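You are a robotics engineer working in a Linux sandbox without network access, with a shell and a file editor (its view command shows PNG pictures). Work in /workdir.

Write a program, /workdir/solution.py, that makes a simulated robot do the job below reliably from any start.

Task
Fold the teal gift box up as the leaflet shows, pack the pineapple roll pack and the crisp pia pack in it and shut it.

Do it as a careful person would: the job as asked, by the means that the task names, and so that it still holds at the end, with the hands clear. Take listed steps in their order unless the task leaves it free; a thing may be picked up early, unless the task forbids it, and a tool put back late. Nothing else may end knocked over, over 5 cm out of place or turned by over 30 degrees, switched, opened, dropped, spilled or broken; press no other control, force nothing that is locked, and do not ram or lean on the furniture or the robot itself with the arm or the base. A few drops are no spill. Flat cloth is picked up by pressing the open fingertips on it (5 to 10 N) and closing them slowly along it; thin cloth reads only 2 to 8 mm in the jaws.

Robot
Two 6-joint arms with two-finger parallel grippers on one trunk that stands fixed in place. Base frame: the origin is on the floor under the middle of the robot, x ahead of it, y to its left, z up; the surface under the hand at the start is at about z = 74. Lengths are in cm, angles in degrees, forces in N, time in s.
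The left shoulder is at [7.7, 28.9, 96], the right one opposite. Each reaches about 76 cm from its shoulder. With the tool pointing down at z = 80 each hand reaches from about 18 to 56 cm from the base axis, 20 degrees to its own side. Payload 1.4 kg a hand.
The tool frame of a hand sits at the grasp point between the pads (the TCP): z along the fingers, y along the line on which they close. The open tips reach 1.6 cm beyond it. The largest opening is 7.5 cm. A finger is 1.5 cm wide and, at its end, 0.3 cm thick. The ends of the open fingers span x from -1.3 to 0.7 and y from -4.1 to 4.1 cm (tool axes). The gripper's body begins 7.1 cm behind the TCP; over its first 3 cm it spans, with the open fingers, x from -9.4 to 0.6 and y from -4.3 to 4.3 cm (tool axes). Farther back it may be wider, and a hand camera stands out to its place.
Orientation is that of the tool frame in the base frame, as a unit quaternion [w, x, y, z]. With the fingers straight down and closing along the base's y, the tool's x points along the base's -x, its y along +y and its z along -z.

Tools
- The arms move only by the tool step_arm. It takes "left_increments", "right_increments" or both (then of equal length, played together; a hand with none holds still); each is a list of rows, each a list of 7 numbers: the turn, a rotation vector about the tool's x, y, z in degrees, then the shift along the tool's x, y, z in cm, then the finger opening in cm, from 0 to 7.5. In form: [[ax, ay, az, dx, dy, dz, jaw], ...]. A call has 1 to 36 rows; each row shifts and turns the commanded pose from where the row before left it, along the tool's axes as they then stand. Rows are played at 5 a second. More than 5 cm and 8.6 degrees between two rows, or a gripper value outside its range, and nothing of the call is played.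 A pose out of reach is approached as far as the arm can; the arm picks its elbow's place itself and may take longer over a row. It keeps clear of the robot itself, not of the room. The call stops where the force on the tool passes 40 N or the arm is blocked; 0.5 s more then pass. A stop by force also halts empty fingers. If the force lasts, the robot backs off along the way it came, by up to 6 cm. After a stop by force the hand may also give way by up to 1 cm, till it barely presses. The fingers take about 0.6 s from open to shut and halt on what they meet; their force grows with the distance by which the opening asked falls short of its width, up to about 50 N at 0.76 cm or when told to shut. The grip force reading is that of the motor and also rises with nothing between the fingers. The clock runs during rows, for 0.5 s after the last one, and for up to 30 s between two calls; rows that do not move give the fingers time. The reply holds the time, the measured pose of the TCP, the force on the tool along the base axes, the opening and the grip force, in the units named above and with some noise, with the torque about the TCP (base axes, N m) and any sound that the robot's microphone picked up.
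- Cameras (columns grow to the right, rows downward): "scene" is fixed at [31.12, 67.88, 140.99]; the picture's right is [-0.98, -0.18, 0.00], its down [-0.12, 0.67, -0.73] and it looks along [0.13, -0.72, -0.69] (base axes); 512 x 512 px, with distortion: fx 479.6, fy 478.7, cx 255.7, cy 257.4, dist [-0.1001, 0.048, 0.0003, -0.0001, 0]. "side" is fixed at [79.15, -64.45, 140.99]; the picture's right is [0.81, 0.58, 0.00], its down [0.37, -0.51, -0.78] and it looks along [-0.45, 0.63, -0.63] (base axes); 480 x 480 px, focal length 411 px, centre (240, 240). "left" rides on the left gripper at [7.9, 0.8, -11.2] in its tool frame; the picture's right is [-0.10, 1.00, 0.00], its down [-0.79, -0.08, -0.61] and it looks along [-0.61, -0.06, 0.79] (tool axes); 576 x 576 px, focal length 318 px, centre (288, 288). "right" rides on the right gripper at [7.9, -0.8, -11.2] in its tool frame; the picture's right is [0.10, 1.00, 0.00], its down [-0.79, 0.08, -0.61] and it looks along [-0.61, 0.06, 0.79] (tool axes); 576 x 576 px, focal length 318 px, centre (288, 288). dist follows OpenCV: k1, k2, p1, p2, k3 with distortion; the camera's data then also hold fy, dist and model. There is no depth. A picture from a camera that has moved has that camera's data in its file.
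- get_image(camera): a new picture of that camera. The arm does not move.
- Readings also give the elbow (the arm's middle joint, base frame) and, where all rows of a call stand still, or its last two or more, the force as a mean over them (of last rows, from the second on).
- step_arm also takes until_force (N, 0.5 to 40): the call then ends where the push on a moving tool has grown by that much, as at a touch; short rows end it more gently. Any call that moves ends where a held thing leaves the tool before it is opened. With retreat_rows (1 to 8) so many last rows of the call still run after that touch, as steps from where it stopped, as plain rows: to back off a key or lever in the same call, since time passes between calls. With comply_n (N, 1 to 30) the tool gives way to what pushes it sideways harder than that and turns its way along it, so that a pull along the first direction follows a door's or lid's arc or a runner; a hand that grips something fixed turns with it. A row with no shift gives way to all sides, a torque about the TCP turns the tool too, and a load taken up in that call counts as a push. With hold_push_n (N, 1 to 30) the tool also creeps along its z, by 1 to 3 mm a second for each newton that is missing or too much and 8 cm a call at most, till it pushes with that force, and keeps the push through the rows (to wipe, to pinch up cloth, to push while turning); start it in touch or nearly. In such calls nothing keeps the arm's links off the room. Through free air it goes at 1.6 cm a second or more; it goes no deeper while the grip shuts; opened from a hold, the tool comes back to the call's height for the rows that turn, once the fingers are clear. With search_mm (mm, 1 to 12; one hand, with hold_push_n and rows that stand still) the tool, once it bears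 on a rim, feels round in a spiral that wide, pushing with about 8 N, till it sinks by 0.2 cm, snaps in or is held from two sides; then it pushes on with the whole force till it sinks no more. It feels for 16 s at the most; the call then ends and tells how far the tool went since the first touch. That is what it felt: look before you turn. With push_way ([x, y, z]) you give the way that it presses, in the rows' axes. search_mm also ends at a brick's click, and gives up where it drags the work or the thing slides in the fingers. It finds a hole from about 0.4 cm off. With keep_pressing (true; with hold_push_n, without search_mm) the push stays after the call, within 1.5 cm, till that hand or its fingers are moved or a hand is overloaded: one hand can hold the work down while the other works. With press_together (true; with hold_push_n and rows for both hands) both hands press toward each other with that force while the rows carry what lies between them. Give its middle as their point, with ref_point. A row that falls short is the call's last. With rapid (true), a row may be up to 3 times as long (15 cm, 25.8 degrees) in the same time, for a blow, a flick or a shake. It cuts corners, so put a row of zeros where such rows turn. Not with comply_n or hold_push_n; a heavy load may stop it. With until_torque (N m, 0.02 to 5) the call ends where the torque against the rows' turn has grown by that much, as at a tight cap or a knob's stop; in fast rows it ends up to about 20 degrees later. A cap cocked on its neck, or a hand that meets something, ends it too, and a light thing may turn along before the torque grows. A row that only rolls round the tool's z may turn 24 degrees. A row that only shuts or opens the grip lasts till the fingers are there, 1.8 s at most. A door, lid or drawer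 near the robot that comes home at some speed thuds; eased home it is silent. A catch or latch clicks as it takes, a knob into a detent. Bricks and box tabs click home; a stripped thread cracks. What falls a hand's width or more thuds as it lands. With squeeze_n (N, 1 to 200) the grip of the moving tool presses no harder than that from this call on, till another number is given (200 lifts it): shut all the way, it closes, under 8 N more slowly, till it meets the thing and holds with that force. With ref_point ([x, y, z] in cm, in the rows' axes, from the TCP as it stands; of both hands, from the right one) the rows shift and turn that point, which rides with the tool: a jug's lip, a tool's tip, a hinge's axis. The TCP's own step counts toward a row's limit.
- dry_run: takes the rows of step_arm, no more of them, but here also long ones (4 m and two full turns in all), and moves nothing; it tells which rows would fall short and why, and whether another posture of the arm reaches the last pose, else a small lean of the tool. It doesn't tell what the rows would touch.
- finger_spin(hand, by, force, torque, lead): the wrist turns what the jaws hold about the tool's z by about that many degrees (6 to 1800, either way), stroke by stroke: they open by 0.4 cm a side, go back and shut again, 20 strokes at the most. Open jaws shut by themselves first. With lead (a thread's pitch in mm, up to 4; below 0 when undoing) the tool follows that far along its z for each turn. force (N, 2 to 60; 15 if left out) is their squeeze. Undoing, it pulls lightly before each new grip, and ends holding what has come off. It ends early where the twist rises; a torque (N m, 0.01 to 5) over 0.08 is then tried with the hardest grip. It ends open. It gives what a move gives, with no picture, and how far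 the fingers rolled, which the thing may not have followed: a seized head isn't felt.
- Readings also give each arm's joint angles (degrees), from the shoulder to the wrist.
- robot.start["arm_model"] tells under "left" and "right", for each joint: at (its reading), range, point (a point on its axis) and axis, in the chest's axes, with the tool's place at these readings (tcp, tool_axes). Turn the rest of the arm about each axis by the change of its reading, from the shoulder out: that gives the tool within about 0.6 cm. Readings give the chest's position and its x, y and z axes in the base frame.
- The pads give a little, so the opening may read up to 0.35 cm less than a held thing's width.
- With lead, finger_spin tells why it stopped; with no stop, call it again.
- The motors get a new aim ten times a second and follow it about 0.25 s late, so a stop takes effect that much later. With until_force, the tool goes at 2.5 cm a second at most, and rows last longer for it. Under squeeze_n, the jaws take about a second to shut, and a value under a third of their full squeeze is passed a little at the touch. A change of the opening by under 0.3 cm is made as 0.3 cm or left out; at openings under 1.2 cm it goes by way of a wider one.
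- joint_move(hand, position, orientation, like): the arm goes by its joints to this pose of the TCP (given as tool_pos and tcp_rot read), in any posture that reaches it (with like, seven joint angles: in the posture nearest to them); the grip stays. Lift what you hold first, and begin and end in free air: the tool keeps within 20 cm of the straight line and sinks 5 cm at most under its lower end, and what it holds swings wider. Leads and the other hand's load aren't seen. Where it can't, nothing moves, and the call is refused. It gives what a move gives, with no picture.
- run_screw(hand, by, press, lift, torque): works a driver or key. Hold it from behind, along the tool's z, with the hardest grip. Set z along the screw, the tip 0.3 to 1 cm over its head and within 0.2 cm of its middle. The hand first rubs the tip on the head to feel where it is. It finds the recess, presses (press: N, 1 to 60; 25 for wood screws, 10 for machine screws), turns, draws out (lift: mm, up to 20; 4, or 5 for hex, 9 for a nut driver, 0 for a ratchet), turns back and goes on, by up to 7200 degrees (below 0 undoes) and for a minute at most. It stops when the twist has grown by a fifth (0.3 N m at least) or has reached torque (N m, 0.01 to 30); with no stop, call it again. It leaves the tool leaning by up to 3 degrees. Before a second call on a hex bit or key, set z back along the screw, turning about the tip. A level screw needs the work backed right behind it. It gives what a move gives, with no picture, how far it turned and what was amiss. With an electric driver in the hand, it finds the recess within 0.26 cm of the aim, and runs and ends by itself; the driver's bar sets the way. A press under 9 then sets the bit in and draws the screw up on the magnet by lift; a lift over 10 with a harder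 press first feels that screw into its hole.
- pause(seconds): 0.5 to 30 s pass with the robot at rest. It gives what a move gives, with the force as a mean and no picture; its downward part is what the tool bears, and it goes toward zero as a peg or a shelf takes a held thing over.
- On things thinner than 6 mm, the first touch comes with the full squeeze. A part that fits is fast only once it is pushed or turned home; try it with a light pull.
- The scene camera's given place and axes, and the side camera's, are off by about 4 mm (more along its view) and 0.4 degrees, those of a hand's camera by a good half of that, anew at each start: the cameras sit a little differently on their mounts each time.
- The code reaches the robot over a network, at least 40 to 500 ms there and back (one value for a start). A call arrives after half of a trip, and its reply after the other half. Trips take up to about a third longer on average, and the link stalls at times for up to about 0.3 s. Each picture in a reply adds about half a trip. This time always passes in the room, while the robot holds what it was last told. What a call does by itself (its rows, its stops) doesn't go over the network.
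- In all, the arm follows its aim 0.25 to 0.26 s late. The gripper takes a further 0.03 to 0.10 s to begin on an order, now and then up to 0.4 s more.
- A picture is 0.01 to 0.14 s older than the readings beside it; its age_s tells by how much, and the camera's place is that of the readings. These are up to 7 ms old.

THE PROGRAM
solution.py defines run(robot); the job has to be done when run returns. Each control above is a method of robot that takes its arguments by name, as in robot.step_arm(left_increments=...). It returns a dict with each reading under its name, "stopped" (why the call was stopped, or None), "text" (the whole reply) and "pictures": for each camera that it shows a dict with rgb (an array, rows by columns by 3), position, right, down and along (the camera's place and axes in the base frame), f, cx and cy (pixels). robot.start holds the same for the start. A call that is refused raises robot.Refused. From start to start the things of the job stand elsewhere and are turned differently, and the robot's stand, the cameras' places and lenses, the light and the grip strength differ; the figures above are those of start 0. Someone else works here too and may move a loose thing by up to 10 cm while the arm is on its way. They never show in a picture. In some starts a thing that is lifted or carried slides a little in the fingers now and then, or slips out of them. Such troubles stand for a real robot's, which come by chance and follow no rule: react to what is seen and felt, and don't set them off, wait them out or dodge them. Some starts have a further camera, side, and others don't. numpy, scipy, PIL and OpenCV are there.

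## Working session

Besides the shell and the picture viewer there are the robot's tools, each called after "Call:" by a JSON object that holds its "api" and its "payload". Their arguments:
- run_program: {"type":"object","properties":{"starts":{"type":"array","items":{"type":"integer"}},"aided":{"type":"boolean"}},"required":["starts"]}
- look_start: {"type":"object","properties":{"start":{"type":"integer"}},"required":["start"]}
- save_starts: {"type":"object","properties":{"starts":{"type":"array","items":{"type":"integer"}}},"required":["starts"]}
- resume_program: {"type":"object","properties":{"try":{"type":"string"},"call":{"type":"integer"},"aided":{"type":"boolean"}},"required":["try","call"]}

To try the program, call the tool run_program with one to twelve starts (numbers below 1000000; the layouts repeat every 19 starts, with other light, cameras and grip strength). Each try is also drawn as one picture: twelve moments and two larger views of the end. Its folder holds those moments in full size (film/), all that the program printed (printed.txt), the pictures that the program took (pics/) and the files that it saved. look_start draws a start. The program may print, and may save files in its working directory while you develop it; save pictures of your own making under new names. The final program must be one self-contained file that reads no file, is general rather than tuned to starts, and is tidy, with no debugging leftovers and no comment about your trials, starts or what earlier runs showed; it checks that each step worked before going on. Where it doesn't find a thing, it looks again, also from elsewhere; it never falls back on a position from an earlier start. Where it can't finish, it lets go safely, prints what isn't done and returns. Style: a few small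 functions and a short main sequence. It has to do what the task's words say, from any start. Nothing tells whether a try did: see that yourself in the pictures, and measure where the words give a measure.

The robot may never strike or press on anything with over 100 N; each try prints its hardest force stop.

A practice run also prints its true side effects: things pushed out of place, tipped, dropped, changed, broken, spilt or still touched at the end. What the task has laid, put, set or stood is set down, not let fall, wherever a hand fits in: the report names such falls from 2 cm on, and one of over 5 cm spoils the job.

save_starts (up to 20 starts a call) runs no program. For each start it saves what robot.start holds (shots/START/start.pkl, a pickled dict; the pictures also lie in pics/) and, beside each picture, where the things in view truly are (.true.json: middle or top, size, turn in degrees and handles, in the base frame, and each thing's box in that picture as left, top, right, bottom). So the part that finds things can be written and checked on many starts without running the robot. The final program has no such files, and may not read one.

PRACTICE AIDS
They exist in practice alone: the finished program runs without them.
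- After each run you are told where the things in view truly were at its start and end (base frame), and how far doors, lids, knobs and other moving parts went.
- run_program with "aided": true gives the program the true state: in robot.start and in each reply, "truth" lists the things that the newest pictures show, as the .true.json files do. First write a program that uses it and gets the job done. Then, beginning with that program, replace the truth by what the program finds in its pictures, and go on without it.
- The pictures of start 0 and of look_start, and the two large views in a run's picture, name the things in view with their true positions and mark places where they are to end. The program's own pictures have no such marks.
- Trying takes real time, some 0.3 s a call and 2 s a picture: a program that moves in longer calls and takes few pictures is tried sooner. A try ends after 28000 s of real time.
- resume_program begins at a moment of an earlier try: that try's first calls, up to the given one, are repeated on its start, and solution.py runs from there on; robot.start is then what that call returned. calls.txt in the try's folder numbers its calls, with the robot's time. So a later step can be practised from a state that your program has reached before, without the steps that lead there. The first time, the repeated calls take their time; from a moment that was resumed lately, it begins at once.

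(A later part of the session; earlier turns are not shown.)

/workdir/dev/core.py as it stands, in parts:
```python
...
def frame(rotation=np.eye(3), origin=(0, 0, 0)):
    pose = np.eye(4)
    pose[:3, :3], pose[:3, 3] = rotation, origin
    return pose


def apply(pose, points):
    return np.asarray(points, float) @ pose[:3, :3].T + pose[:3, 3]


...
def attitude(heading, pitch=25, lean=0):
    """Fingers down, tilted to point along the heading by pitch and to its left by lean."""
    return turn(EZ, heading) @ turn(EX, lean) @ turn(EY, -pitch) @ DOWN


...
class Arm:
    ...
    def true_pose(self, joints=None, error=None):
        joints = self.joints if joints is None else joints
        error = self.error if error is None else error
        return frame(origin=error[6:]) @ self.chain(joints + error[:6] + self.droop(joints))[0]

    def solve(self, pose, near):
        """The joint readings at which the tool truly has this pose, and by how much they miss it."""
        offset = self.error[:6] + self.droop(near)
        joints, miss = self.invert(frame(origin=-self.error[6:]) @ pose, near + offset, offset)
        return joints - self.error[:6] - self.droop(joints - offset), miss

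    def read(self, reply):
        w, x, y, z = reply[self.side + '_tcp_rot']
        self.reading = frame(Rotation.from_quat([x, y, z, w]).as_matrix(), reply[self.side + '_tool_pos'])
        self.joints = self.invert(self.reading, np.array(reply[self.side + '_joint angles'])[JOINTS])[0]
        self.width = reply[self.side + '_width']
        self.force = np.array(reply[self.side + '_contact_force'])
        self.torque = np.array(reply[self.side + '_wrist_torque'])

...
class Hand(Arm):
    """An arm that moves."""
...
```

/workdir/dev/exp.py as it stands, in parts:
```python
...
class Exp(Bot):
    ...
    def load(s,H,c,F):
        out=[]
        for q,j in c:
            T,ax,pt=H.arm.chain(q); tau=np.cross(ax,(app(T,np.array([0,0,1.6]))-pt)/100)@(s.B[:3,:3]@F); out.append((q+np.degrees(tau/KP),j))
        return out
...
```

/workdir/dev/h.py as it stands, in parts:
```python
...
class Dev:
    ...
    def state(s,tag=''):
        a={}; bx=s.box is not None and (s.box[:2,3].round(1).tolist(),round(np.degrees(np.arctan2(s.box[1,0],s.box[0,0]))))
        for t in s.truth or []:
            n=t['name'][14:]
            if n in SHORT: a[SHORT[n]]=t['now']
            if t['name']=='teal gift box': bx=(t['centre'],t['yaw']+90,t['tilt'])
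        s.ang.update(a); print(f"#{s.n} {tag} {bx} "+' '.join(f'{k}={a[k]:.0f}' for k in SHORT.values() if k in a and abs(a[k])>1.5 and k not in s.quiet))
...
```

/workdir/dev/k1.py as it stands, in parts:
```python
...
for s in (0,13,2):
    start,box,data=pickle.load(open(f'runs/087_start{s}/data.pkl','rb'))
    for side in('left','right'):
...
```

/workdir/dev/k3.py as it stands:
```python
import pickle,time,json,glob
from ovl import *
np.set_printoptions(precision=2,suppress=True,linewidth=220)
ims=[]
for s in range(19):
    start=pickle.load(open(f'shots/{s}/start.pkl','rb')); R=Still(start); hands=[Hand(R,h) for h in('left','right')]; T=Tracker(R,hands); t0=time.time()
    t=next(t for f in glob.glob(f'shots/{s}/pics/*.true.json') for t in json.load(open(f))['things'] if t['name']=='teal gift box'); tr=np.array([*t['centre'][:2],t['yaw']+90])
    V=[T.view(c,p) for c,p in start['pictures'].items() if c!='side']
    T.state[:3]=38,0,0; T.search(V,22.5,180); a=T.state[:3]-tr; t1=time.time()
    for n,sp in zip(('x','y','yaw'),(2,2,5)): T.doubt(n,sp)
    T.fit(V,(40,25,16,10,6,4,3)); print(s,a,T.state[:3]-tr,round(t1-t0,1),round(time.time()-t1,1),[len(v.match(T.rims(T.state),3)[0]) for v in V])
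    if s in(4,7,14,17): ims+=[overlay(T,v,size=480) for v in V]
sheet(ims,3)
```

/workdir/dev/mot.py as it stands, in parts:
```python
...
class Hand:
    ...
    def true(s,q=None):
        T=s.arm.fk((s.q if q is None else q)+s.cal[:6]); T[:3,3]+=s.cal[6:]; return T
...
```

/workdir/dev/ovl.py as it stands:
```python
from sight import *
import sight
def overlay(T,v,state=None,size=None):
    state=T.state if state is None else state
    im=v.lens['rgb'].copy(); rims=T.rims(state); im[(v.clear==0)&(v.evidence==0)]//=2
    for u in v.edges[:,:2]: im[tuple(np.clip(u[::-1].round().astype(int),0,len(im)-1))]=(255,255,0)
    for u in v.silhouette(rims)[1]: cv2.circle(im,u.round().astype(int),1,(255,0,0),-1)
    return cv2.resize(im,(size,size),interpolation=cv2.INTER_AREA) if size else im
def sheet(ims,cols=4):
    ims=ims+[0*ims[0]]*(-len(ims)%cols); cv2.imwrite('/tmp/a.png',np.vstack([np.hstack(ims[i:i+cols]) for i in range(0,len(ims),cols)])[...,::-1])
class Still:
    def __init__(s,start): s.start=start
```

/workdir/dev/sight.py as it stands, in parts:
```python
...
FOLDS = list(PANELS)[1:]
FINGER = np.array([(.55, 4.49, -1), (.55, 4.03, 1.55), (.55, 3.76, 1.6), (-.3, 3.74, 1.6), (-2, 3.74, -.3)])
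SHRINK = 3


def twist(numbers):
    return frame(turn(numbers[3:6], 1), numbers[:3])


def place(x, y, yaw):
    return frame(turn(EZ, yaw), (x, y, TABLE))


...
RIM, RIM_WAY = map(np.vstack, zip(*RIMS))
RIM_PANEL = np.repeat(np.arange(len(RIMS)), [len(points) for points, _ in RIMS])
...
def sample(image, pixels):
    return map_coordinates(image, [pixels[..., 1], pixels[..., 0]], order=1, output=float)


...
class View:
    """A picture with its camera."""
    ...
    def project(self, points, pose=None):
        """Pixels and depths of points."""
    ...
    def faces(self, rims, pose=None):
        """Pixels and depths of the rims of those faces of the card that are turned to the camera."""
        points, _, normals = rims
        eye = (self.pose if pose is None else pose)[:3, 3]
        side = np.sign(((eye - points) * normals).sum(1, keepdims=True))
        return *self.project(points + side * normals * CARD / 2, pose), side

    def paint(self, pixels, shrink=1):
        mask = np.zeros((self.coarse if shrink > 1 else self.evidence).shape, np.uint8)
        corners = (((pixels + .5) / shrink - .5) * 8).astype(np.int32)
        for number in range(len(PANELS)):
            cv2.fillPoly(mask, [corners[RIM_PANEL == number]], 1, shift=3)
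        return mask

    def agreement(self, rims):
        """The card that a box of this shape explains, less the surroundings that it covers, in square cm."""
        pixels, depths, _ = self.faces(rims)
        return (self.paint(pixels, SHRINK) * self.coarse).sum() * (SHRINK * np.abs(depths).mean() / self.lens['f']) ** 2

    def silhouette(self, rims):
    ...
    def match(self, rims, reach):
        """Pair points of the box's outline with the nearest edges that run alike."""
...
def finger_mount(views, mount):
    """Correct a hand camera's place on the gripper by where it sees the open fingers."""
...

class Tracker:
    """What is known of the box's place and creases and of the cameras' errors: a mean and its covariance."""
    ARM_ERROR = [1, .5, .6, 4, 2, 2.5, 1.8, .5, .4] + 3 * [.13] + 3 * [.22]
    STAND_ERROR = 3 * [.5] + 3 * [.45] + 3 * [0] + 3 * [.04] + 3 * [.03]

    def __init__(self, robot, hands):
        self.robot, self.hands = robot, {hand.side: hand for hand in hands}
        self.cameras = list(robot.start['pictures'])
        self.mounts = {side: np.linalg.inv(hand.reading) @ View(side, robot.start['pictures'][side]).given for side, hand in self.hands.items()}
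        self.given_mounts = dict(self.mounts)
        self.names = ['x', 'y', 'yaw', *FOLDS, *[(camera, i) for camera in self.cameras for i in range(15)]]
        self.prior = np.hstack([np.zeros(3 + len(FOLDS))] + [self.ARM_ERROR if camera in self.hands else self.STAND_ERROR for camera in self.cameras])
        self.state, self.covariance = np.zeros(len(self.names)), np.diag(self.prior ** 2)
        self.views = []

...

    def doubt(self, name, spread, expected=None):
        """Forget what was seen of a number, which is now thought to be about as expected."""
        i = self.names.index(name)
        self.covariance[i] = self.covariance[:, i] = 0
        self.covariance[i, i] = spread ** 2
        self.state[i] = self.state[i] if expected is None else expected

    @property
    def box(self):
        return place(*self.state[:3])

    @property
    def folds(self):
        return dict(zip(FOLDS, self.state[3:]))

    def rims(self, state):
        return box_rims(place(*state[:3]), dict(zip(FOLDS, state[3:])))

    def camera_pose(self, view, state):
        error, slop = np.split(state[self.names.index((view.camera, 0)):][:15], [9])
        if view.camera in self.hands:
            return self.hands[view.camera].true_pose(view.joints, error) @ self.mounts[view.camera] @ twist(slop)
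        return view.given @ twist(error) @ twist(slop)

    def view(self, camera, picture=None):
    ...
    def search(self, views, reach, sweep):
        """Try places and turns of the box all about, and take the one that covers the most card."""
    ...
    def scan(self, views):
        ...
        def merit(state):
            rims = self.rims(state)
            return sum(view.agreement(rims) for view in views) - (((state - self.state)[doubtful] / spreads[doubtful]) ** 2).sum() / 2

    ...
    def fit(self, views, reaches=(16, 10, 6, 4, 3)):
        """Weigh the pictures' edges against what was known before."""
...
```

```bash
cd /workdir && cat > dev/k5.py <<'E'
import pickle,time,json,glob
from ovl import *
np.set_printoptions(precision=2,suppress=True,linewidth=220)
acc=[[] for _ in RIM]
for s in (0,13,2):
    start,box,data=pickle.load(open(f'runs/087_start{s}/data.pkl','rb')); R=Still(start); hands=[Hand(R,h) for h in('left','right')]; T=Tracker(R,hands)
    V=[T.view(c,p) for c,p in start['pictures'].items()]
    for v in V:
        if v.camera in T.hands: T.mounts[v.camera]=finger_mount([v],T.mounts[v.camera])
    T.state[:3]=38,0,0; T.search(V,22.5,180)
    for n,sp in zip(('x','y','yaw'),(2,2,5)): T.doubt(n,sp)
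    T.fit([v for v in V if v.camera not in T.hands],(25,16,10,6,4,3))
    for H in hands: H.joints=H.solve(frame(attitude(0,10),(30,H.sign*50,95)),H.joints)[0]
    for side in('left','right'):
        D=[d for d in data if d[0]==side]; S=[]; H=T.hands[side]; keep=H.joints
        for k,d in enumerate(D[::5]+D):
            H.joints=d[3]; v=T.view(side,d[1]); i=T.names.index((side,0))
            if k==7: e7=T.state[i:i+9].copy(); T.covariance[i:i+9]=0; T.covariance[:,i:i+9]=0; T.prior[i+9:i+15]*=3; [T.doubt(n,0) for n in('x','y','yaw') if side=='right']
            T.fit([v],(40,25,16,10,6,4,3) if k<2 else (16,10,6,4,3))
            if k>=7:
                tip=lambda P:apply(P@np.linalg.inv(T.mounts[side]),TIP); S.append(tip(T.camera_pose(v,T.state))-tip(H.true_pose(v.joints,e7)@T.mounts[side]))
                rims=T.rims(T.state); v.pose=T.camera_pose(v,T.state); n,e,nr,_=v.match(rims,6); px=v.faces(rims)[0][n]; out=np.cross(rims[2],rims[1])[n]
                sc=((v.faces((rims[0][n]+.01*out,rims[1][n],rims[2][n]))[0]-px)*nr).sum(1)*100
                for a,b,c in zip(n,((e-px)*nr).sum(1),sc):
                    if c>8: acc[a].append(b/c)
        H.joints=keep; print(s,side,e7,'tip err mean',np.mean(S,0),'sd',np.std(S,0),'max',np.abs(S).max(0))
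    print('  box',T.box[:2,3]-box[:2,3])
for i,name in enumerate(PANELS):
    I=[k for k in np.flatnonzero(RIM_PANEL==i) if len(acc[k])>8]
    if I and not name.startswith('right'): print(name,' '.join(f'({RIM[k,0]:.1f},{RIM[k,1]:.1f}){100*np.median(acc[k]):+.0f}' for k in I[::2]))
E
time dev/py dev/k5.py
```

```text
0 left [-1.23 -0.18 -0.24 -5.48 -2.26 -0.85 -2.32  0.12 -0.05] tip err mean [0.01 0.02 0.02] sd [0.14 0.16 0.16] max [0.27 0.54 0.37]
0 right [-0.67 -0.07  0.14  1.83 -0.88  3.05  1.12  0.31 -0.31] tip err mean [ 0.01 -0.06  0.04] sd [0.13 0.18 0.1 ] max [0.27 0.34 0.29]
  box [0.36 0.31]
13 left [-0.58  0.23  0.4   2.7  -0.66  1.09  1.07  0.18 -0.06] tip err mean [ 0.05 -0.01  0.03] sd [0.14 0.13 0.1 ] max [0.32 0.32 0.23]
13 right [ 1.02  0.15 -0.58 -2.5   2.84 -3.76 -1.28  0.7  -0.07] tip err mean [-0.01 -0.02  0.01] sd [0.12 0.16 0.08] max [0.33 0.34 0.21]
  box [-0.04  0.25]
2 left [-0.59  0.18 -0.03 -0.29 -0.91 -0.77 -0.57  0.21 -0.07] tip err mean [-0.02 -0.01  0.06] sd [0.13 0.1  0.11] max [0.39 0.26 0.31]
2 right [ 0.39  0.1  -0.56 -2.5   1.63 -1.06 -1.85  0.59 -0.1 ] tip err mean [ 0.   -0.04 -0.  ] sd [0.09 0.13 0.12] max [0.23 0.34 0.23]
  box [-0.28  0.38]
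front (-11.0,0.5)-5 (-11.6,0.9)-8 (-11.8,2.0)+0 (-11.8,3.2)+1 (-11.8,4.5)+0 (-11.8,5.8)+1 (-11.8,7.0)-0 (-11.8,-7.7)-1 (-11.8,-6.4)+1 (-11.8,-5.1)+1 (-11.8,-3.9)+1 (-11.8,-2.6)+1 (-11.8,-1.3)+1 (-11.2,-0.8)-4 (-10.8,0.0)-2
back (11.6,8.0)+0
lid (23.1,7.2)+1 (23.1,-7.2)+2
tuck (23.7,6.7)+2 (25.1,6.7)+2 (26.5,6.7)+1 (27.6,6.5)-4 (28.4,5.8)-8 (28.1,-6.2)-10 (27.1,-6.6)-4 (25.8,-6.7)+1 (24.4,-6.7)+2
left front ear (-11.6,8.3)-1 (-11.6,9.7)-5 (-11.4,11.0)+3 (-10.8,12.1)+5 (-10.2,13.1)+6 (-9.0,13.4)+1 (-7.8,13.4)+0 (-6.5,13.4)-3
left back ear (6.5,13.4)+0 (7.8,13.4)+1 (9.0,13.4)+1 (10.2,13.1)+3 (10.8,12.1)+2 (11.4,11.0)+0 (11.6,9.7)-8 (11.6,8.3)-4
left wing (12.3,8.0)+1 (12.8,9.0)-2 (13.3,9.8)-4 (14.2,10.7)-5 (15.3,11.5)-10 (16.5,12.2)-8 (17.8,12.3)-1 (19.0,12.3)-1 (20.3,12.3)-1 (21.0,11.4)+11 (21.5,10.1)+6 (22.0,8.8)+0 (22.6,7.5)-5
left outer (-5.8,13.3)+9 (5.8,14.0)+5
left top (-5.6,14.5)-6 (5.6,14.9)-13
left inner (-5.4,15.4)+12 (-5.4,16.7)+10 (-5.3,18.0)+7 (-5.3,19.3)+4 (-5.3,20.6)+1 (-4.3,20.9)-4 (-3.0,20.9)+5 (-1.6,20.9)-4 (-0.3,20.9)-4 (1.0,20.9)-3 (2.3,20.9)+7 (3.6,20.9)+5 (4.9,20.9)-5 (5.3,19.9)-3 (5.3,18.6)+0 (5.3,17.4)+3 (5.4,16.1)+6
real	0m46.828s
user	0m44.735s
sys	0m0.459s
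```

```bash
cd /workdir && df -h . | tail -1 && du -sh runs && ls runs/087_start0/pics | head -5 && head -5 runs/087_start0/calls.txt | cut -c1-150
dev/py - <<'E'
import pickle
from ovl import *
ims=[]
x,y=np.meshgrid(np.arange(90,0,-.6),np.arange(70,-70,-.6),indexing='ij'); P=np.stack([x,y,0*x+74],-1)
for s in range(19):
    st=pickle.load(open(f'shots/{s}/start.pkl','rb')); out=np.zeros(x.shape+(3,),np.uint8)
    for c in('left','right','scene','side'):
        v=View(c,st['pictures'][c]); u,d=v.project(P); im=cv2.remap(v.lens['rgb'],u[...,0].astype(np.float32),u[...,1].astype(np.float32),cv2.INTER_LINEAR); im[d<1]=0
        m=(out.max(2)<85)&(im.max(2)>out.max(2)); out[m]=im[m]
    for sg in(1,-1): cv2.rectangle(out,(int((70-sg*40-2.6)/.6),int((90-43)/.6)),(int((70-sg*40+2.6)/.6),int((90-33)/.6)),(0,0,255),1)
    cv2.putText(out,str(s),(2,14),0,.5,(255,255,255),1); ims.append(out)
sheet(ims,5)
E
```

```text
/dev/vda        252G  2.6G   79G   4% /
1.1G	runs
000_left.json
000_left.png
000_right.json
000_right.png
000_scene.json
1 2.2 s step_arm
2 4.2 s step_arm
3 4.3 s get_image
4 6.4 s step_arm
5 6.4 s get_image
```

View /tmp/a.png

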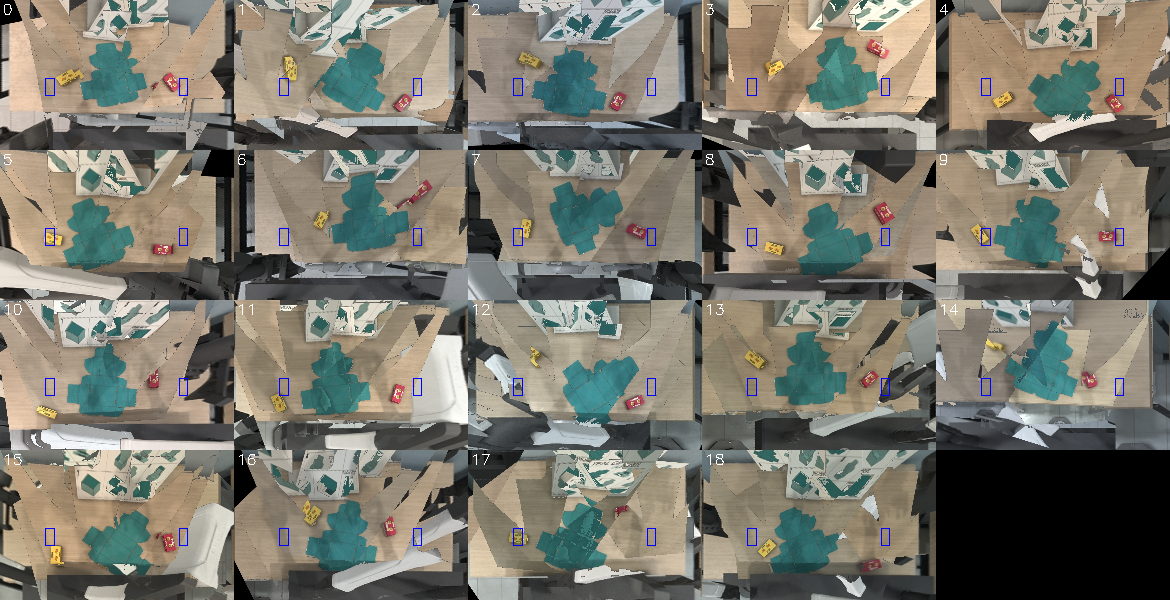

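```bash
cd /workdir
python3 - <<'E'
s=open('/workdir/dev/sight.py').read()
s=s.replace('''class Tracker:
''','''class Box:
''').replace('''    @property
    def box(self):
''','''    @property
    def pose(self):
''')
s=s.replace('''    def agreement(self, rims):
        """The card that a box of this shape explains, less the surroundings that it covers, in square cm."""
        pixels, depths, _ = self.faces(rims)
        return (self.paint(pixels, SHRINK) * self.coarse).sum() * (SHRINK * np.abs(depths).mean() / self.lens['f']) ** 2
''','''    def covered(self, rims):
        """The evidence that a box of this shape covers, in square cm."""
        pixels, depths, _ = self.faces(rims)
        return self.coarse[self.paint(pixels, SHRINK) > 0] * (SHRINK * np.abs(depths).mean() / self.lens['f']) ** 2
''').replace("view.agreement(rims) for","view.covered(rims).sum() for")
s=s.replace('''        self.given_mounts = dict(self.mounts)
''','''        self.given_mounts = dict(self.mounts)
''')
s+='''
    def fits(self):
        """Whether the box covers card, and little else, in the last pictures."""
        evidence = np.hstack([view.covered(self.rims(self.state)) for view in self.views])
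        return evidence.sum() > max(.8 * np.abs(evidence).sum(), 60)

    def photograph(self, cameras=None):
        self.views = [self.view(camera) for camera in cameras or self.cameras]

    def look(self, expected=None, loose=1., creep=2., reaches=(16, 10, 6, 4, 3)):
        """Measure the box anew. It may have slid, its creases may have crept, and some should now be as expected."""
        self.photograph()
        for name in self.names[:3 + len(FOLDS)]:
            if name in FOLDS:
                self.doubt(name, 15 if name in (expected or {}) else creep, (expected or {}).get(name))
            elif loose:
                self.doubt(name, loose * (4 if name == 'yaw' else 1.2), (expected or {}).get(name))
        before = self.state.copy(), self.covariance.copy()
        self.fit(self.views, reaches)
        if not self.fits():
            self.state, self.covariance = before
            self.search(self.views, 12.5, 40)
            self.fit(self.views, reaches)


def pack_evidence(view, colour):
    """Where a picture shows a pack of this colour (1) and where something else (-1)."""
    red, green, blue = view.red, view.green, view.blue
    shown = (green > 1.65 * blue) & (red > .9 * green) if colour == 'yellow' else (red > 1.8 * green) & (blue > .85 * green)
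    shown = cv2.morphologyEx(shown.astype(np.uint8), cv2.MORPH_OPEN, np.ones((2, 2)), anchor=(0, 0))
    evidence = -np.abs(view.evidence)
    for contour in cv2.findContours(shown, cv2.RETR_EXTERNAL, cv2.CHAIN_APPROX_SIMPLE)[0]:
        cv2.fillConvexPoly(evidence, cv2.convexHull(contour), 1)
    return evidence
'''
s=s.replace("shown = cv2.morphologyEx(shown.astype(np.uint8), cv2.MORPH_OPEN, np.ones((2, 2)), anchor=(0, 0))","shown = cv2.medianBlur(shown.astype(np.uint8), 3)")
s+='''

def pack_cover(views, evidences, pose):
    """The evidence that a pack at this pose covers, in square cm; near views count for more."""
    covered = []
    for view, evidence in zip(views, evidences):
        pixels, depths = view.project(apply(pose, PACK_CORNERS))
        mask = cv2.fillConvexPoly(np.zeros(evidence.shape, np.uint8), cv2.convexHull((8 * pixels).astype(np.int32)), 1, shift=3)
        covered.append(evidence[mask > 0] * (depths.min() > 3) * 25 * depths.mean() / view.lens['f'] ** 2)
    return np.hstack(covered)


def fit_pack(views, colour, pose, freedom=(0, 1, 5)):
    """Shift and turn a pack's pose until it fits the pictures; None if they do not show it there."""
    evidences = [pack_evidence(view, colour) for view in views]
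    for step in 2, 1, .6, .3, .15, .07:
        for unit in np.diag([.5, .5, .5, 5, 5, 12])[list(freedom)]:
            trials = [pose @ twist(count * step * unit) for count in (0, -1, 1, -2, 2, -3, 3)]
            pose = max(trials, key=lambda trial: pack_cover(views, evidences, trial).sum())
    covered = pack_cover(views, evidences, pose)
    return pose if covered.sum() > max(.6 * np.abs(covered).sum(), 6) else None


def find_pack(views, colour):
    """The pose of a pack that lies somewhere on the table, or None."""
    grid = np.mgrid[14:72:1., -62:63:1., TABLE + 1:TABLE + 2].transpose(1, 2, 3, 0)[:, :, 0]
    votes = sum(sample(np.maximum(pack_evidence(view, colour), -.5), view.project(grid)[0]) for view in views)
    x, y, _ = grid.reshape(-1, 3)[cv2.GaussianBlur(votes, (0, 0), 2).argmax()]
    return fit_pack(views, colour, place(x, y, 0))
'''
s=s.replace("SHRINK = 3\n","PACK_CORNERS = np.mgrid[-5:6:10, -2.6:3:5.2, 0:2:1.8].reshape(3, -1).T\nSHRINK = 3\n")
open('/workdir/dev/sight.py','w').write(s)
E
sed -i 's/Tracker(/Box(/' dev/k3.py dev/k5.py
cat > dev/k6.py <<'E'
import pickle,time,json,glob
from ovl import *
np.set_printoptions(precision=1,suppress=True,linewidth=220)
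ims=[]
for s in range(19):
    start=pickle.load(open(f'shots/{s}/start.pkl','rb')); R=Still(start); hands=[Hand(R,h) for h in('left','right')]; T=Box(R,hands)
    TT={t['name']:t for f in glob.glob(f'shots/{s}/pics/*.true.json') for t in json.load(open(f))['things']}
    V=[T.view(c,p) for c,p in start['pictures'].items() if c!='side']
    T.state[:3]=38,0,0; T.search(V,22.5,180)
    for n,sp in zip(('x','y','yaw'),(2,2,5)): T.doubt(n,sp)
    T.fit(V,(40,25,16,10,6,4,3)); T.views=V; o=[]; t0=time.time(); ev=np.hstack([v.covered(T.rims(T.state)) for v in V])
    for n,c in(('pineapple roll pack','yellow'),('crisp pia pack','red')):
        p=find_pack(V,c); t=TT[n]
        if p is None: o.append(None); continue
        cv=pack_cover(V,[pack_evidence(v,c) for v in V],p)
        o.append(np.array([*(p[:2,3]-t['centre'][:2]),(np.degrees(np.arctan2(p[1,0],p[0,0]))-t['yaw']+90)%180-90,cv.sum(),10*cv.sum()/abs(cv).sum()]))
    print(s,round(ev.sum()/abs(ev).sum(),2),*o,round(time.time()-t0,1))
E
dev/py dev/k6.py
```

```text
0 0.91 [ 0.3 -0.   0.3 52.3  8.4] [ 0.2  0.4  0.2 49.3  8.3] 0.1
1 0.92 [-0.3  1.1 -6.8 24.   6.1] [ 1.6  0.6 -0.2 56.8  7.2] 0.1
2 0.95 [ 0.7  0.   8.9 30.8  6.2] [ 0.8  0.5  0.4 43.8  7. ] 0.1
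3 0.89 [ 0.1  0.   1.  20.   9. ] None 0.1
4 0.93 [-0.3 -0.   0.  63.3  9.1] [-0.4  0.2  0.2 57.7  9.3] 0.1
5 0.93 [-0.2 -0.7 -0.2 36.1  7.9] [-0.3 -0.4 -0.4 59.4  8.7] 0.1
6 0.91 [ 0.4 -0.4 -0.6 18.   6.9] None 0.1
7 0.92 [ 0.  -0.2  0.  53.7  7. ] [ 0.2  0.2  1.4 45.1  8.1] 0.1
8 0.94 [ 0.3 -0.3 -1.2 38.3  7.3] [ 0.1 -0.4 -3.4 51.1  6.9] 0.1
9 0.89 [ 0.1 -0.4  0.4 46.1  8.4] [ 0.5 -1.6 -4.2 44.1  6.8] 0.1
10 0.92 [-0.6 -0.2  0.2 27.6  7.5] [ 0.2  0.9  1.3 25.6  7.3] 0.1
11 0.92 [-0.2 -0.2  3.  67.3  8.7] [-0.1  0.5 -1.5 47.1  8.3] 0.1
12 0.95 None [ 0.2  0.1  2.4 51.9  8.2] 0.1
13 0.93 [ 0.4 -0.2  0.6 44.7  8.3] [ 0.5  0.  -0.2 31.6  7.5] 0.1
14 0.86 None None 0.1
15 0.93 [-0.1 -0.3  0.  78.4  9.5] [-0.6  0.2 -0.3 56.5  8.7] 0.1
16 0.95 [-0.7  0.1  0.6 69.5  8.2] [-1.1  0.2 -3.  36.2  7.2] 0.1
17 0.92 [ 0.7 -0.4 -1.8 42.8  7.1] None 0.1
18 0.95 [ 0.3  0.5 -1.4 62.8  8.5] None 0.1
```

```bash
cd /workdir && for r in 025 035 036 055 056 057 058 066 072 074 076 082; do echo "== $r"; grep -v "^import\|^from\|^def run" runs/${r}_start0/solution.py | cut -c1-260 | head -8; done; cut -c1-170 runs/057_start0/printed.txt | head -20; cut -c1-170 runs/058_start0/printed.txt | head -24
```

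```text
== 025
    b=Dev(robot); L,R=b.hands
    play({H:H.plan(rest_pose(H)) for H in b.hands}); b.see('start')
    shift_blank(b,frame(np.eye(3),[31,0,74])); b.see('shifted')
    withdraw(R); pry(b,L,(18.7,12.35),(0,1),0); withdraw(L); b.see('pried')
    pry(b,R,(18.7,-12.35),(0,-1),0); b.see('pried')
    hold(b,R,(17,-3),attitude(80,42)); b.see('held')
    at=sweep(b,L,(18.7,7.2),(0,1),5.15,10.7,attitude(0,25,-45),165); b.snap('side','scene')
    L.move(at(130,4),at(100,4),at(80,4.5),UP(5)@at(80,5)); b.see('done')
== 035
    b=Dev(robot,parent='029'); L,R=b.hands; b.see()
    back_wall1(b); back_wall2(b)
== 036
    b=Dev(robot,parent='029'); L,R=b.hands; b.see()
    back_wall1(b); back_wall2(b)
== 055
    b=Dev(robot,parent='029'); L,R=b.hands
    withdraw(L); withdraw(R); b.see()
    pry(b,R,(-11.85,-3.5),(-1,0),90,15,46); pry(b,R,(2.5,-20.9),(0,-1),0,10,42); withdraw(R)
    pry(b,L,(2.5,20.9),(0,1),0,10,42); withdraw(L); b.see()
    back_wall1(b); withdraw(L); withdraw(R); b.see()
    twist_wall(b,R,'back',b.ang.get('B',41),151,drift=3); withdraw(R)
    carry(b,L,b.ang.get('B',75),frame(origin=(42.5,1,74))); withdraw(L)
    b.box=b.box if b.truth else frame(origin=(42.5,1,74))
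== 056
    b=Dev(robot,parent='029'); L,R=b.hands
    withdraw(L); R.move(frame(attitude(60,15),(34,-12,86)),step=4)
    def test(T):
        S=R.sent; row=[*turn_vector(S[:3,:3].T@T[:3,:3]),*((T[:3,3]-S[:3,3])@S[:3,:3]),7.5]
        return robot.dry_run(right_increments=[[float(x) for x in row]])['text']
    for y,hd,p,z in ((-3.5,90,15,.3),(-3.5,90,15,6),(-7,90,15,.3),(-12,90,15,.3),(-18,90,15,.3),(-3.5,90,30,.3),(-3.5,105,20,.3),(-3.5,70,5,.3),(-10,45,5,.3)):
        for x in np.arange(28,15,-.5):
            T=hand_at((x,y,74+z),attitude(hd,p)); t=test(T)
== 057
    b=Dev(robot,parent='036'); L,R=b.hands
    withdraw(L); b.see(); bulldoze(b,R,frame(origin=(35,1,74)))
    b.box=b.box if b.truth else frame(origin=(35.5,1,74))
    pry(b,R,(-11.85,-3.5),(-1,0),90,15,46); pry(b,R,(0,-20.9),(0,-1),0,15,42); withdraw(R)
    pry(b,L,(0,20.9),(0,1),0,15,42); withdraw(L); b.see()
    twist_wall(b,R,'back',b.ang.get('B',39),151,bend=18); withdraw(R)
    carry(b,L,b.ang.get('B',75),frame(origin=(42.5,1,74))); withdraw(L)
    b.box=b.box if b.truth else frame(origin=(42.5,1,74))
== 058
    b=Dev(robot,parent='057'); L,R=b.hands
    b.see()
    b.box=b.box if b.truth else frame(origin=(36,1,74))
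    for i in range(2): pry(b,R,(-11.85,-3.5),(-1,0),90,15,38,25); b.see()
    pry(b,R,(0,-20.9),(0,-1),0,15,42); withdraw(R)
    pry(b,L,(0,20.9),(0,1),0,15,42); withdraw(L); b.see()
    twist_wall(b,R,'back',b.ang.get('B',39),151,bend=18); withdraw(R)
    carry(b,L,b.ang.get('B',75),frame(origin=(42.5,1,74))); withdraw(L)
== 066
    b=Dev(robot,parent='058'); L,R=b.hands
    b.see()
    twist_wall(b,R,'front',b.ang.get('F',25),bend=15,first=42,leave=70,u=3.6,v=3.8,slant=61); withdraw(R)
    hold_lid(b,L,b.ang.get('B',72),to=81)
    fold_ear(b,R,'back'); fold_ear(b,R,'front'); nudge_front(b,R)
    if b.ang.get('RFe',90)>70 and b.ang.get('RBe',90)>70:
        L.move(UP(-.1)@lid_grip(L,b.box,90),push=-5*EZ); side_wall(b,R)
== 072
    b=Dev(robot,parent='066'); L,R=b.hands
    b.see(); withdraw(R); hold_lid(b,R,80,to=81); free_lid(b,L)
    fold_ear(b,L,'back'); fold_ear(b,L,'front'); nudge_front(b,L)
    R.move(UP(-.1)@lid_grip(R,b.box,90),push=-5*EZ); side_wall(b,L); withdraw(L)
    hold_lid(b,L,89,to=89); free_lid(b,R); side_wall(b,R); withdraw(R); free_lid(b,L); withdraw(L); b.see(snap=True)
== 074
    b=Dev(robot,parent='072'); L,R=b.hands
    b.see()
    side_wall(b,L,R); withdraw(L)
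    hold_lid(b,L,88,to=88); free_lid(b,R); side_wall(b,R,L); withdraw(R); free_lid(b,L); withdraw(L); b.see(snap=True)
== 076
    b=Dev(robot,parent='074'); L,R=b.hands
    b.see(); pack(b,L,'pineapple',.3); pack(b,R,'pia',2.1); b.see()
    hold_tuck(b,L); fold_wing(b,R); withdraw(R); free_tuck(b,L); b.see()
    hold_tuck(b,R); fold_wing(b,L); b.snap('scene','side')
== 082
    b=Dev(robot,parent='081'); L,R=b.hands
    b.see(); fold_wing(b,L); withdraw(L); b.see()
    close_lid(b,R,L)
resume 62.6 62.6
#37  ([32.0, 0.3, 74.1], -1.0, 0) B=41
#42 pushed [0.24 0.05 0.03] ([36.3, 0.9, 74.1], 0.0, 0) B=38 LW=25
#44  ([36.3, 0.9, 74.1], 0.0, 0) B=38 LW=25
#51 pry err [-0.68 -0.6  -0.35] w 6.91 2.46 ([36.5, 0.9, 74.2], 0.0, 0) F=13 B=38
#58 pry err [-1.03 -0.27 -0.53] w 6.86 5.91 ([36.7, 0.9, 74.2], 0.0, 0) F=13 B=38 RT=4 RI=42
#66 pry err [-0.85  0.33 -0.23] w 6.78 6.37 ([36.7, 1.1, 74.2], 0.0, 0) F=13 B=38 LT=10 LI=40 RI=16 LW=25
#69  ([36.7, 1.1, 74.2], 0.0, 0) LI=15 RI=16 LW=25
#73 around [ 0.29 -0.1   0.2 ] ([36.7, 1.1, 74.2], 0.0, 0) F=13 B=38 RI=16 LW=25
#75 pinched 0.19 ([36.9, 1.4, 74.1], 0.0, 0) F=13 B=37 RBe=16 RI=16 lid=4 LW=25 RW=10
#77 90 [-0.99  0.11  0.66] [1.1 4.4] ([35.8, 1.4, 74.3], -2.0, 1) F=13 B=85 RI=16 LW=25
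#79 151 [-0.94  0.9   0.69] [1.4 4.2] ([35.5, 1.8, 74.1], 6.0, 0) F=13 B=142 LBe=-12 RBe=-14 RI=16 LW=25 RW=-3
#81 settled [-0.07  0.92  0.68] [1.1 3. ] ([36.6, 2.0, 74.2], 5.0, 0) F=13 B=144 LBe=-15 RBe=-16 RI=16 lid=2 LW=25 RW=-4
#83 back ([38.0, 1.5, 74.9], 2.0, 4) F=13 B=85 LBe=-2 RBe=2 RO=2 RI=16 LW=25
#86 free ([37.8, 1.3, 74.1], 1.0, 0) F=13 B=76 LI=15 RI=16 LW=25
#91 around ([37.8, 1.3, 74.1], 1.0, 0) F=13 B=76 LBe=-2 LI=15 LW=25
#93 pinched 0.22 ([37.5, 1.3, 74.2], 1.0, 0) F=13 B=73 LBe=-2 LI=15 lid=2 LW=5
#97 carried ([42.6, 1.0, 74.2], 0.0, 0) F=13 B=84 LBe=-2 LI=15 lid=5 LW=5
#100 free ([42.5, 1.0, 74.1], 0.0, 0) F=13 B=76 LBe=-2 LI=15 RI=16 LW=14
Traceback (most recent call last):
resume 76.5 76.5
#44  ([36.3, 0.9, 74.1], 0.0, 0) B=38 LW=25
#50 pry err [-0.81 -1.06 -0.65] w 6.91 6.51 ([36.2, 0.9, 74.1], 0.0, 0) F=45 B=38
#52  ([36.2, 0.9, 74.1], 0.0, 0) F=18 B=38
#58 pry err [-0.79 -0.92 -0.61] w 6.59 5.62 ([36.3, 0.9, 74.1], 0.0, 0) F=60 B=38
#60  ([36.4, 0.9, 74.1], 0.0, 0) F=26 B=38
#67 pry err [-1.08 -0.27 -0.55] w 6.89 5.91 ([36.3, 0.9, 74.2], 0.0, 0) F=26 B=37 RT=5 RI=42
#76 pry err [-0.8   0.49 -0.25] w 6.70 6.29 ([36.4, 1.0, 74.1], 0.0, 0) F=26 B=37 LT=9 LI=39 RI=16 LW=25
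#79  ([36.4, 1.0, 74.2], 0.0, 0) LI=15 RI=16 LW=25
#86 around [-0.03 -0.    0.12] ([36.4, 1.0, 74.2], 0.0, 0) F=26 B=37 RI=16 LW=25
#88 pinched 0.22 ([36.2, 1.3, 74.2], 1.0, 1) F=26 B=36 RBe=18 RI=16 LW=25
#90 90 [-1.02  0.05  0.89] [1.3 4.3] ([35.0, 1.4, 74.2], 0.0, 0) F=26 B=83 RI=16 LW=25
#92 151 [-1.13  1.24  0.93] [1.8 5.2] ([35.3, 2.4, 74.1], 5.0, 0) F=26 B=142 LBe=-11 RBe=-15 RI=16 LW=25
#94 settled [0.49 0.68 0.92] [1.2 2.9] ([37.4, 2.2, 74.2], 1.0, 0) F=26 B=143 LBe=-15 RBe=-17 RI=16 LW=25
#96 back ([38.2, 1.9, 74.2], -2.0, 0) F=26 B=85 LBe=-2 RBe=-2 RI=16 LW=25 RW=2
#99 free ([38.0, 2.0, 74.1], -3.0, 0) F=26 B=75 RBe=-2 LI=15 RI=16
#104 around ([38.0, 2.0, 74.1], -3.0, 0) F=26 B=75 LBe=-2 RBe=-2 LI=15 LW=25
#106 pinched 0.22 ([38.2, 1.8, 74.2], -3.0, 0) F=26 B=71 LBe=-2 RBe=-2 LI=15 lid=4 LW=5
#110 carried ([42.8, 1.0, 74.2], -1.0, 0) F=26 B=85 LBe=-2 RBe=-2 LI=15 lid=4 LW=5
#113 free ([42.8, 1.0, 74.2], 0.0, 0) F=26 B=75 LBe=-2 LI=15 RI=16 LW=15
#120 around [0.12 0.08 0.05] ([42.9, 1.0, 74.2], 0.0, 0) F=26 B=75 RBe=-2 LI=15 RI=16
#122 pinched 0.24 ([43.2, 1.5, 74.2], 0.0, 0) F=39 B=72 RFe=14 RBe=-2 LO=2 LI=15 RI=16
#124 90 [0.57 0.08 0.18] [0.6 2.4] ([43.8, 1.5, 74.5], 1.0, 3) F=84 B=71 RBe=-2 LI=15 RI=16
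#126 151 [0.93 0.3  0.58] [1.1 4. ] ([44.5, 1.7, 74.6], 0.0, 4) F=142 B=71 LFe=-8 RFe=-16 RBe=-2 RI=16
```

```bash
cd /workdir && for r in 028 029; do grep -v "^import\|^from\|^def run" runs/${r}_start0/solution.py | cut -c1-200 | head -5; cut -c1-150 runs/${r}_start0/printed.txt | head -6; done; cut -c1-150 runs/036_start0/printed.txt | head -9;  cut -c1-190 runs/074_start0/printed.txt | head -20; cut -c1-210 runs/085_start0/printed.txt | sed 's/LFe.*RI=[0-9]*//' | head -20
```

```text
    b=Dev(robot,parent='026'); L,R=b.hands; b.see()
    o=np.array([18.7,7.2,.15]); al=lambda a:np.array([0,np.cos(np.radians(a)),np.sin(np.radians(a))])
    at=lambda a,s,r=4:b.box@hand_at(o+r*al(a)+s*.5*al(a+90),attitude(0,25,-15 if s<0 else 0))
    L.move(UP(5)@at(115,1),at(115,1))
    for a in (80,65,45,20):
resume 77.0 77.0
#46  ([31.8, 0.3, 74.2], 0.0, 0) LW=93 RW=14
#51  ([31.9, 0.3, 74.2], 0.0, 0) LW=81 RW=14
#52 back from 81.4 ([31.9, 0.3, 74.2], 0.0, 0) LW=81 RW=14
#54  ([31.9, 0.3, 74.2], 0.0, 0) LW=70 RW=14
#55 back from 69.9 ([31.9, 0.3, 74.2], 0.0, 0) LW=74 RW=14
    b=Dev(robot,parent='025'); L,R=b.hands; b.see()
    withdraw(R); pry(b,L,(18.3,12.35),(0,1),0,30)
    back_wall(b)
resume 14.1 14.1
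#9  ([31.8, 0.4, 74.2], 0.0, 0) 
#17 pry err [-1.4   0.65 -1.  ] w 6.40 5.83 ([31.8, 0.4, 74.2], 0.0, 0) LW=37
#21 held ([31.8, 0.4, 74.1], 0.0, 0) LW=13
#27 under [-0.04  0.68 -0.35] ([31.8, 0.4, 74.1], 0.0, 0) LW=16
#28 30 [ 0.64  0.79 -0.72] ([31.8, 0.4, 74.1], 0.0, 0) B=6 lid=4 LW=51
resume 34.7 34.7
#19  ([31.8, 0.4, 74.2], 0.0, 0) LW=13
#22 held ([31.8, 0.4, 74.1], 0.0, 0) LW=13
#28 under [-0.27  0.42 -0.44] ([31.8, 0.4, 74.1], 0.0, 0) LW=49
#29 22 [-0.38  0.44 -1.42] ([32.0, 0.3, 74.1], -1.0, 0) B=14 lid=3 LW=51
#30 55 [-0.04  0.74 -1.37] ([32.0, 0.3, 74.1], -1.0, 0) B=50 lid=4 LW=40
#31 92 [ 0.65  0.3  -0.57] ([32.0, 0.3, 74.1], -1.0, 0) B=91 lid=3 LW=26
#32 settled [ 0.48  0.31 -0.24] [ 0.2  -0.34  0.2   0.45 -0.68 -0.  ] ([32.0, 0.3, 74.1], -1.0, 0) B=92 lid=2 LW=26
#34 back ([32.0, 0.3, 74.1], -1.0, 0) B=41 LW=25
resume 338.1 338.1
#190  ([41.1, 2.0, 74.2], 7.0, 0) F=88 B=78 LFe=82 RFe=83 LBe=86 RBe=85 lid=3 LW=13 RW=3
#195 90 [-0.13  0.08 -0.18] ([41.1, 2.0, 74.1], 8.0, 0) F=85 B=78 LFe=91 LBe=91 RBe=85 LO=90 LT=16 LI=39 lid=3 LW=13 RW=4
#197 square [ 0.03 -0.12 -0.25] ([41.0, 2.0, 74.2], 8.0, 0) F=85 B=87 LFe=90 LBe=90 RBe=85 LO=90 LT=17 LI=39 lid=2 LW=13 RW=3
#200 250 [ 0.29 -0.03  0.11] ([41.1, 1.9, 74.1], 8.0, 0) F=86 B=87 LFe=90 LBe=90 RBe=85 LO=90 LT=98 LI=57 lid=2 LW=13 RW=3
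202 ['heard: click, click']
#203 squeezed 1.97 1.54 ([41.3, 1.6, 74.1], 8.0, 0) F=86 B=87 LFe=90 LBe=90 RBe=85 LO=90 LT=81 LI=99 lid=3 LW=13 RW=2
#206 free ([41.4, 1.7, 74.2], 7.0, 1) F=88 B=88 LFe=90 LBe=90 RBe=85 LO=90 LT=82 LI=97 lid=2 LW=13
#212 held 0.22 [-0.13  0.22  0.11] ([41.4, 1.8, 74.2], 6.0, 0) B=89 LFe=90 RFe=83 LBe=90 RBe=85 LO=90 LT=82 LI=97 LW=4
#220 90 [-0.15 -0.23 -0.21] ([41.4, 1.9, 74.4], 6.0, 2) F=88 RFe=90 LBe=90 RBe=90 LT=82 RO=90 RT=17 RI=42 lid=2 LW=4
#222 square [ 0.02 -0.02  0.1 ] ([41.4, 1.9, 74.2], 6.0, 0) F=88 RFe=90 LBe=90 RBe=90 LT=82 RO=90 RT=16 RI=41 LW=4
#225 250 [ 0.2  -0.01  0.14] ([41.5, 1.9, 74.1], 6.0, 0) F=88 B=89 RFe=90 LBe=90 RBe=90 LT=82 RO=89 RT=98 RI=57 lid=2 LW=4
227 ['heard: click, click']
#228 squeezed 1.19 1.51 ([41.7, 2.1, 74.1], 5.0, 0) F=88 B=89 RFe=90 LBe=90 RBe=90 LT=82 RO=90 RT=82 RI=98 lid=2 LW=5
#231 free ([41.7, 2.1, 74.2], 5.0, 0) RFe=90 LBe=90 RBe=90 LT=82 LI=97 RO=90 RT=82 RI=97 lid=2 LW=4
#237  ([41.7, 2.1, 74.1], 5.0, 0) LFe=90 RFe=90 LBe=90 LO=90 LT=82 LI=97 RO=90 RT=82 RI=97 LW=12
resume 577.4 577.4
#325  ([41.6, 2.3, 74.1], 5.0, 0) F=90 B=90 lid=2 LW=93 RW=94 tk=89
#330 behind [ 0.17 -0.19  0.27] [ 0.09 -0.09 -0.08] ([41.6, 2.3, 74.1], 5.0, 0) F=90 B=90 lid=3 LW=93 RW=94 tk=92
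#335 (14, 108) [ 0.22 -0.27  0.47] [-0.2  -0.15 -0.34] ([41.7, 2.3, 74.1], 3.0, 0) F=90 B=91 lid=14 LW=93 RW=94 tk=96
#338 (26, 110) [ 0.59 -0.55  0.99] [ 0.13 -0.06 -0.05] ([41.7, 2.3, 74.1], 3.0, 0) F=90 B=91 lid=22 LW=93 RW=94 tk=99
#342 (38, 112) [-0.13  0.02 -0.32] [ 0.27 -0.04  0.02] ([41.7, 2.3, 74.1], 3.0, 0) F=90 B=91 lid=31 LW=93 RW=94 tk=115
#345 (48, 114) [-0.1   0.08 -0.27] [0.29 0.03 0.08] ([41.7, 2.3, 74.1], 3.0, 0) F=90 B=91 lid=41 LW=93 RW=94 tk=118
#348 (56, 114) [-0.04  0.08 -0.19] [ 0.29 -0.02  0.11] ([41.7, 2.3, 74.1], 3.0, 0) F=90 B=91 lid=49 LW=93 RW=94 tk=120
#350 (64, 113) [ 0.04  0.05 -0.1 ] [0.26 0.04 0.09] ([41.7, 2.3, 74.1], 3.0, 0) F=90 B=91 lid=58 LW=93 RW=94 tk=120
#353 72 [0.59 0.16 0.31] ([41.7, 2.3, 74.1], 3.0, 0) F=90 B=91 lid=62 LW=93 RW=94 tk=120
#355 released ([41.7, 2.3, 74.1], 3.0, 0) F=90 B=91 lid=76 LW=93 RW=94 tk=101
#361 pressed [-0.34 -0.27 -0.61] ([41.7, 2.3, 74.1], 3.0, 0) F=89 B=91 lid=91 LW=93 RW=94 tk=88
#364 end ([41.7, 2.3, 74.1], 3.0, 0) F=89 lid=91 LW=93 RW=94
#366 later ([41.7, 2.3, 74.1], 3.0, 0) F=89 lid=91 LW=93 RW=94
```

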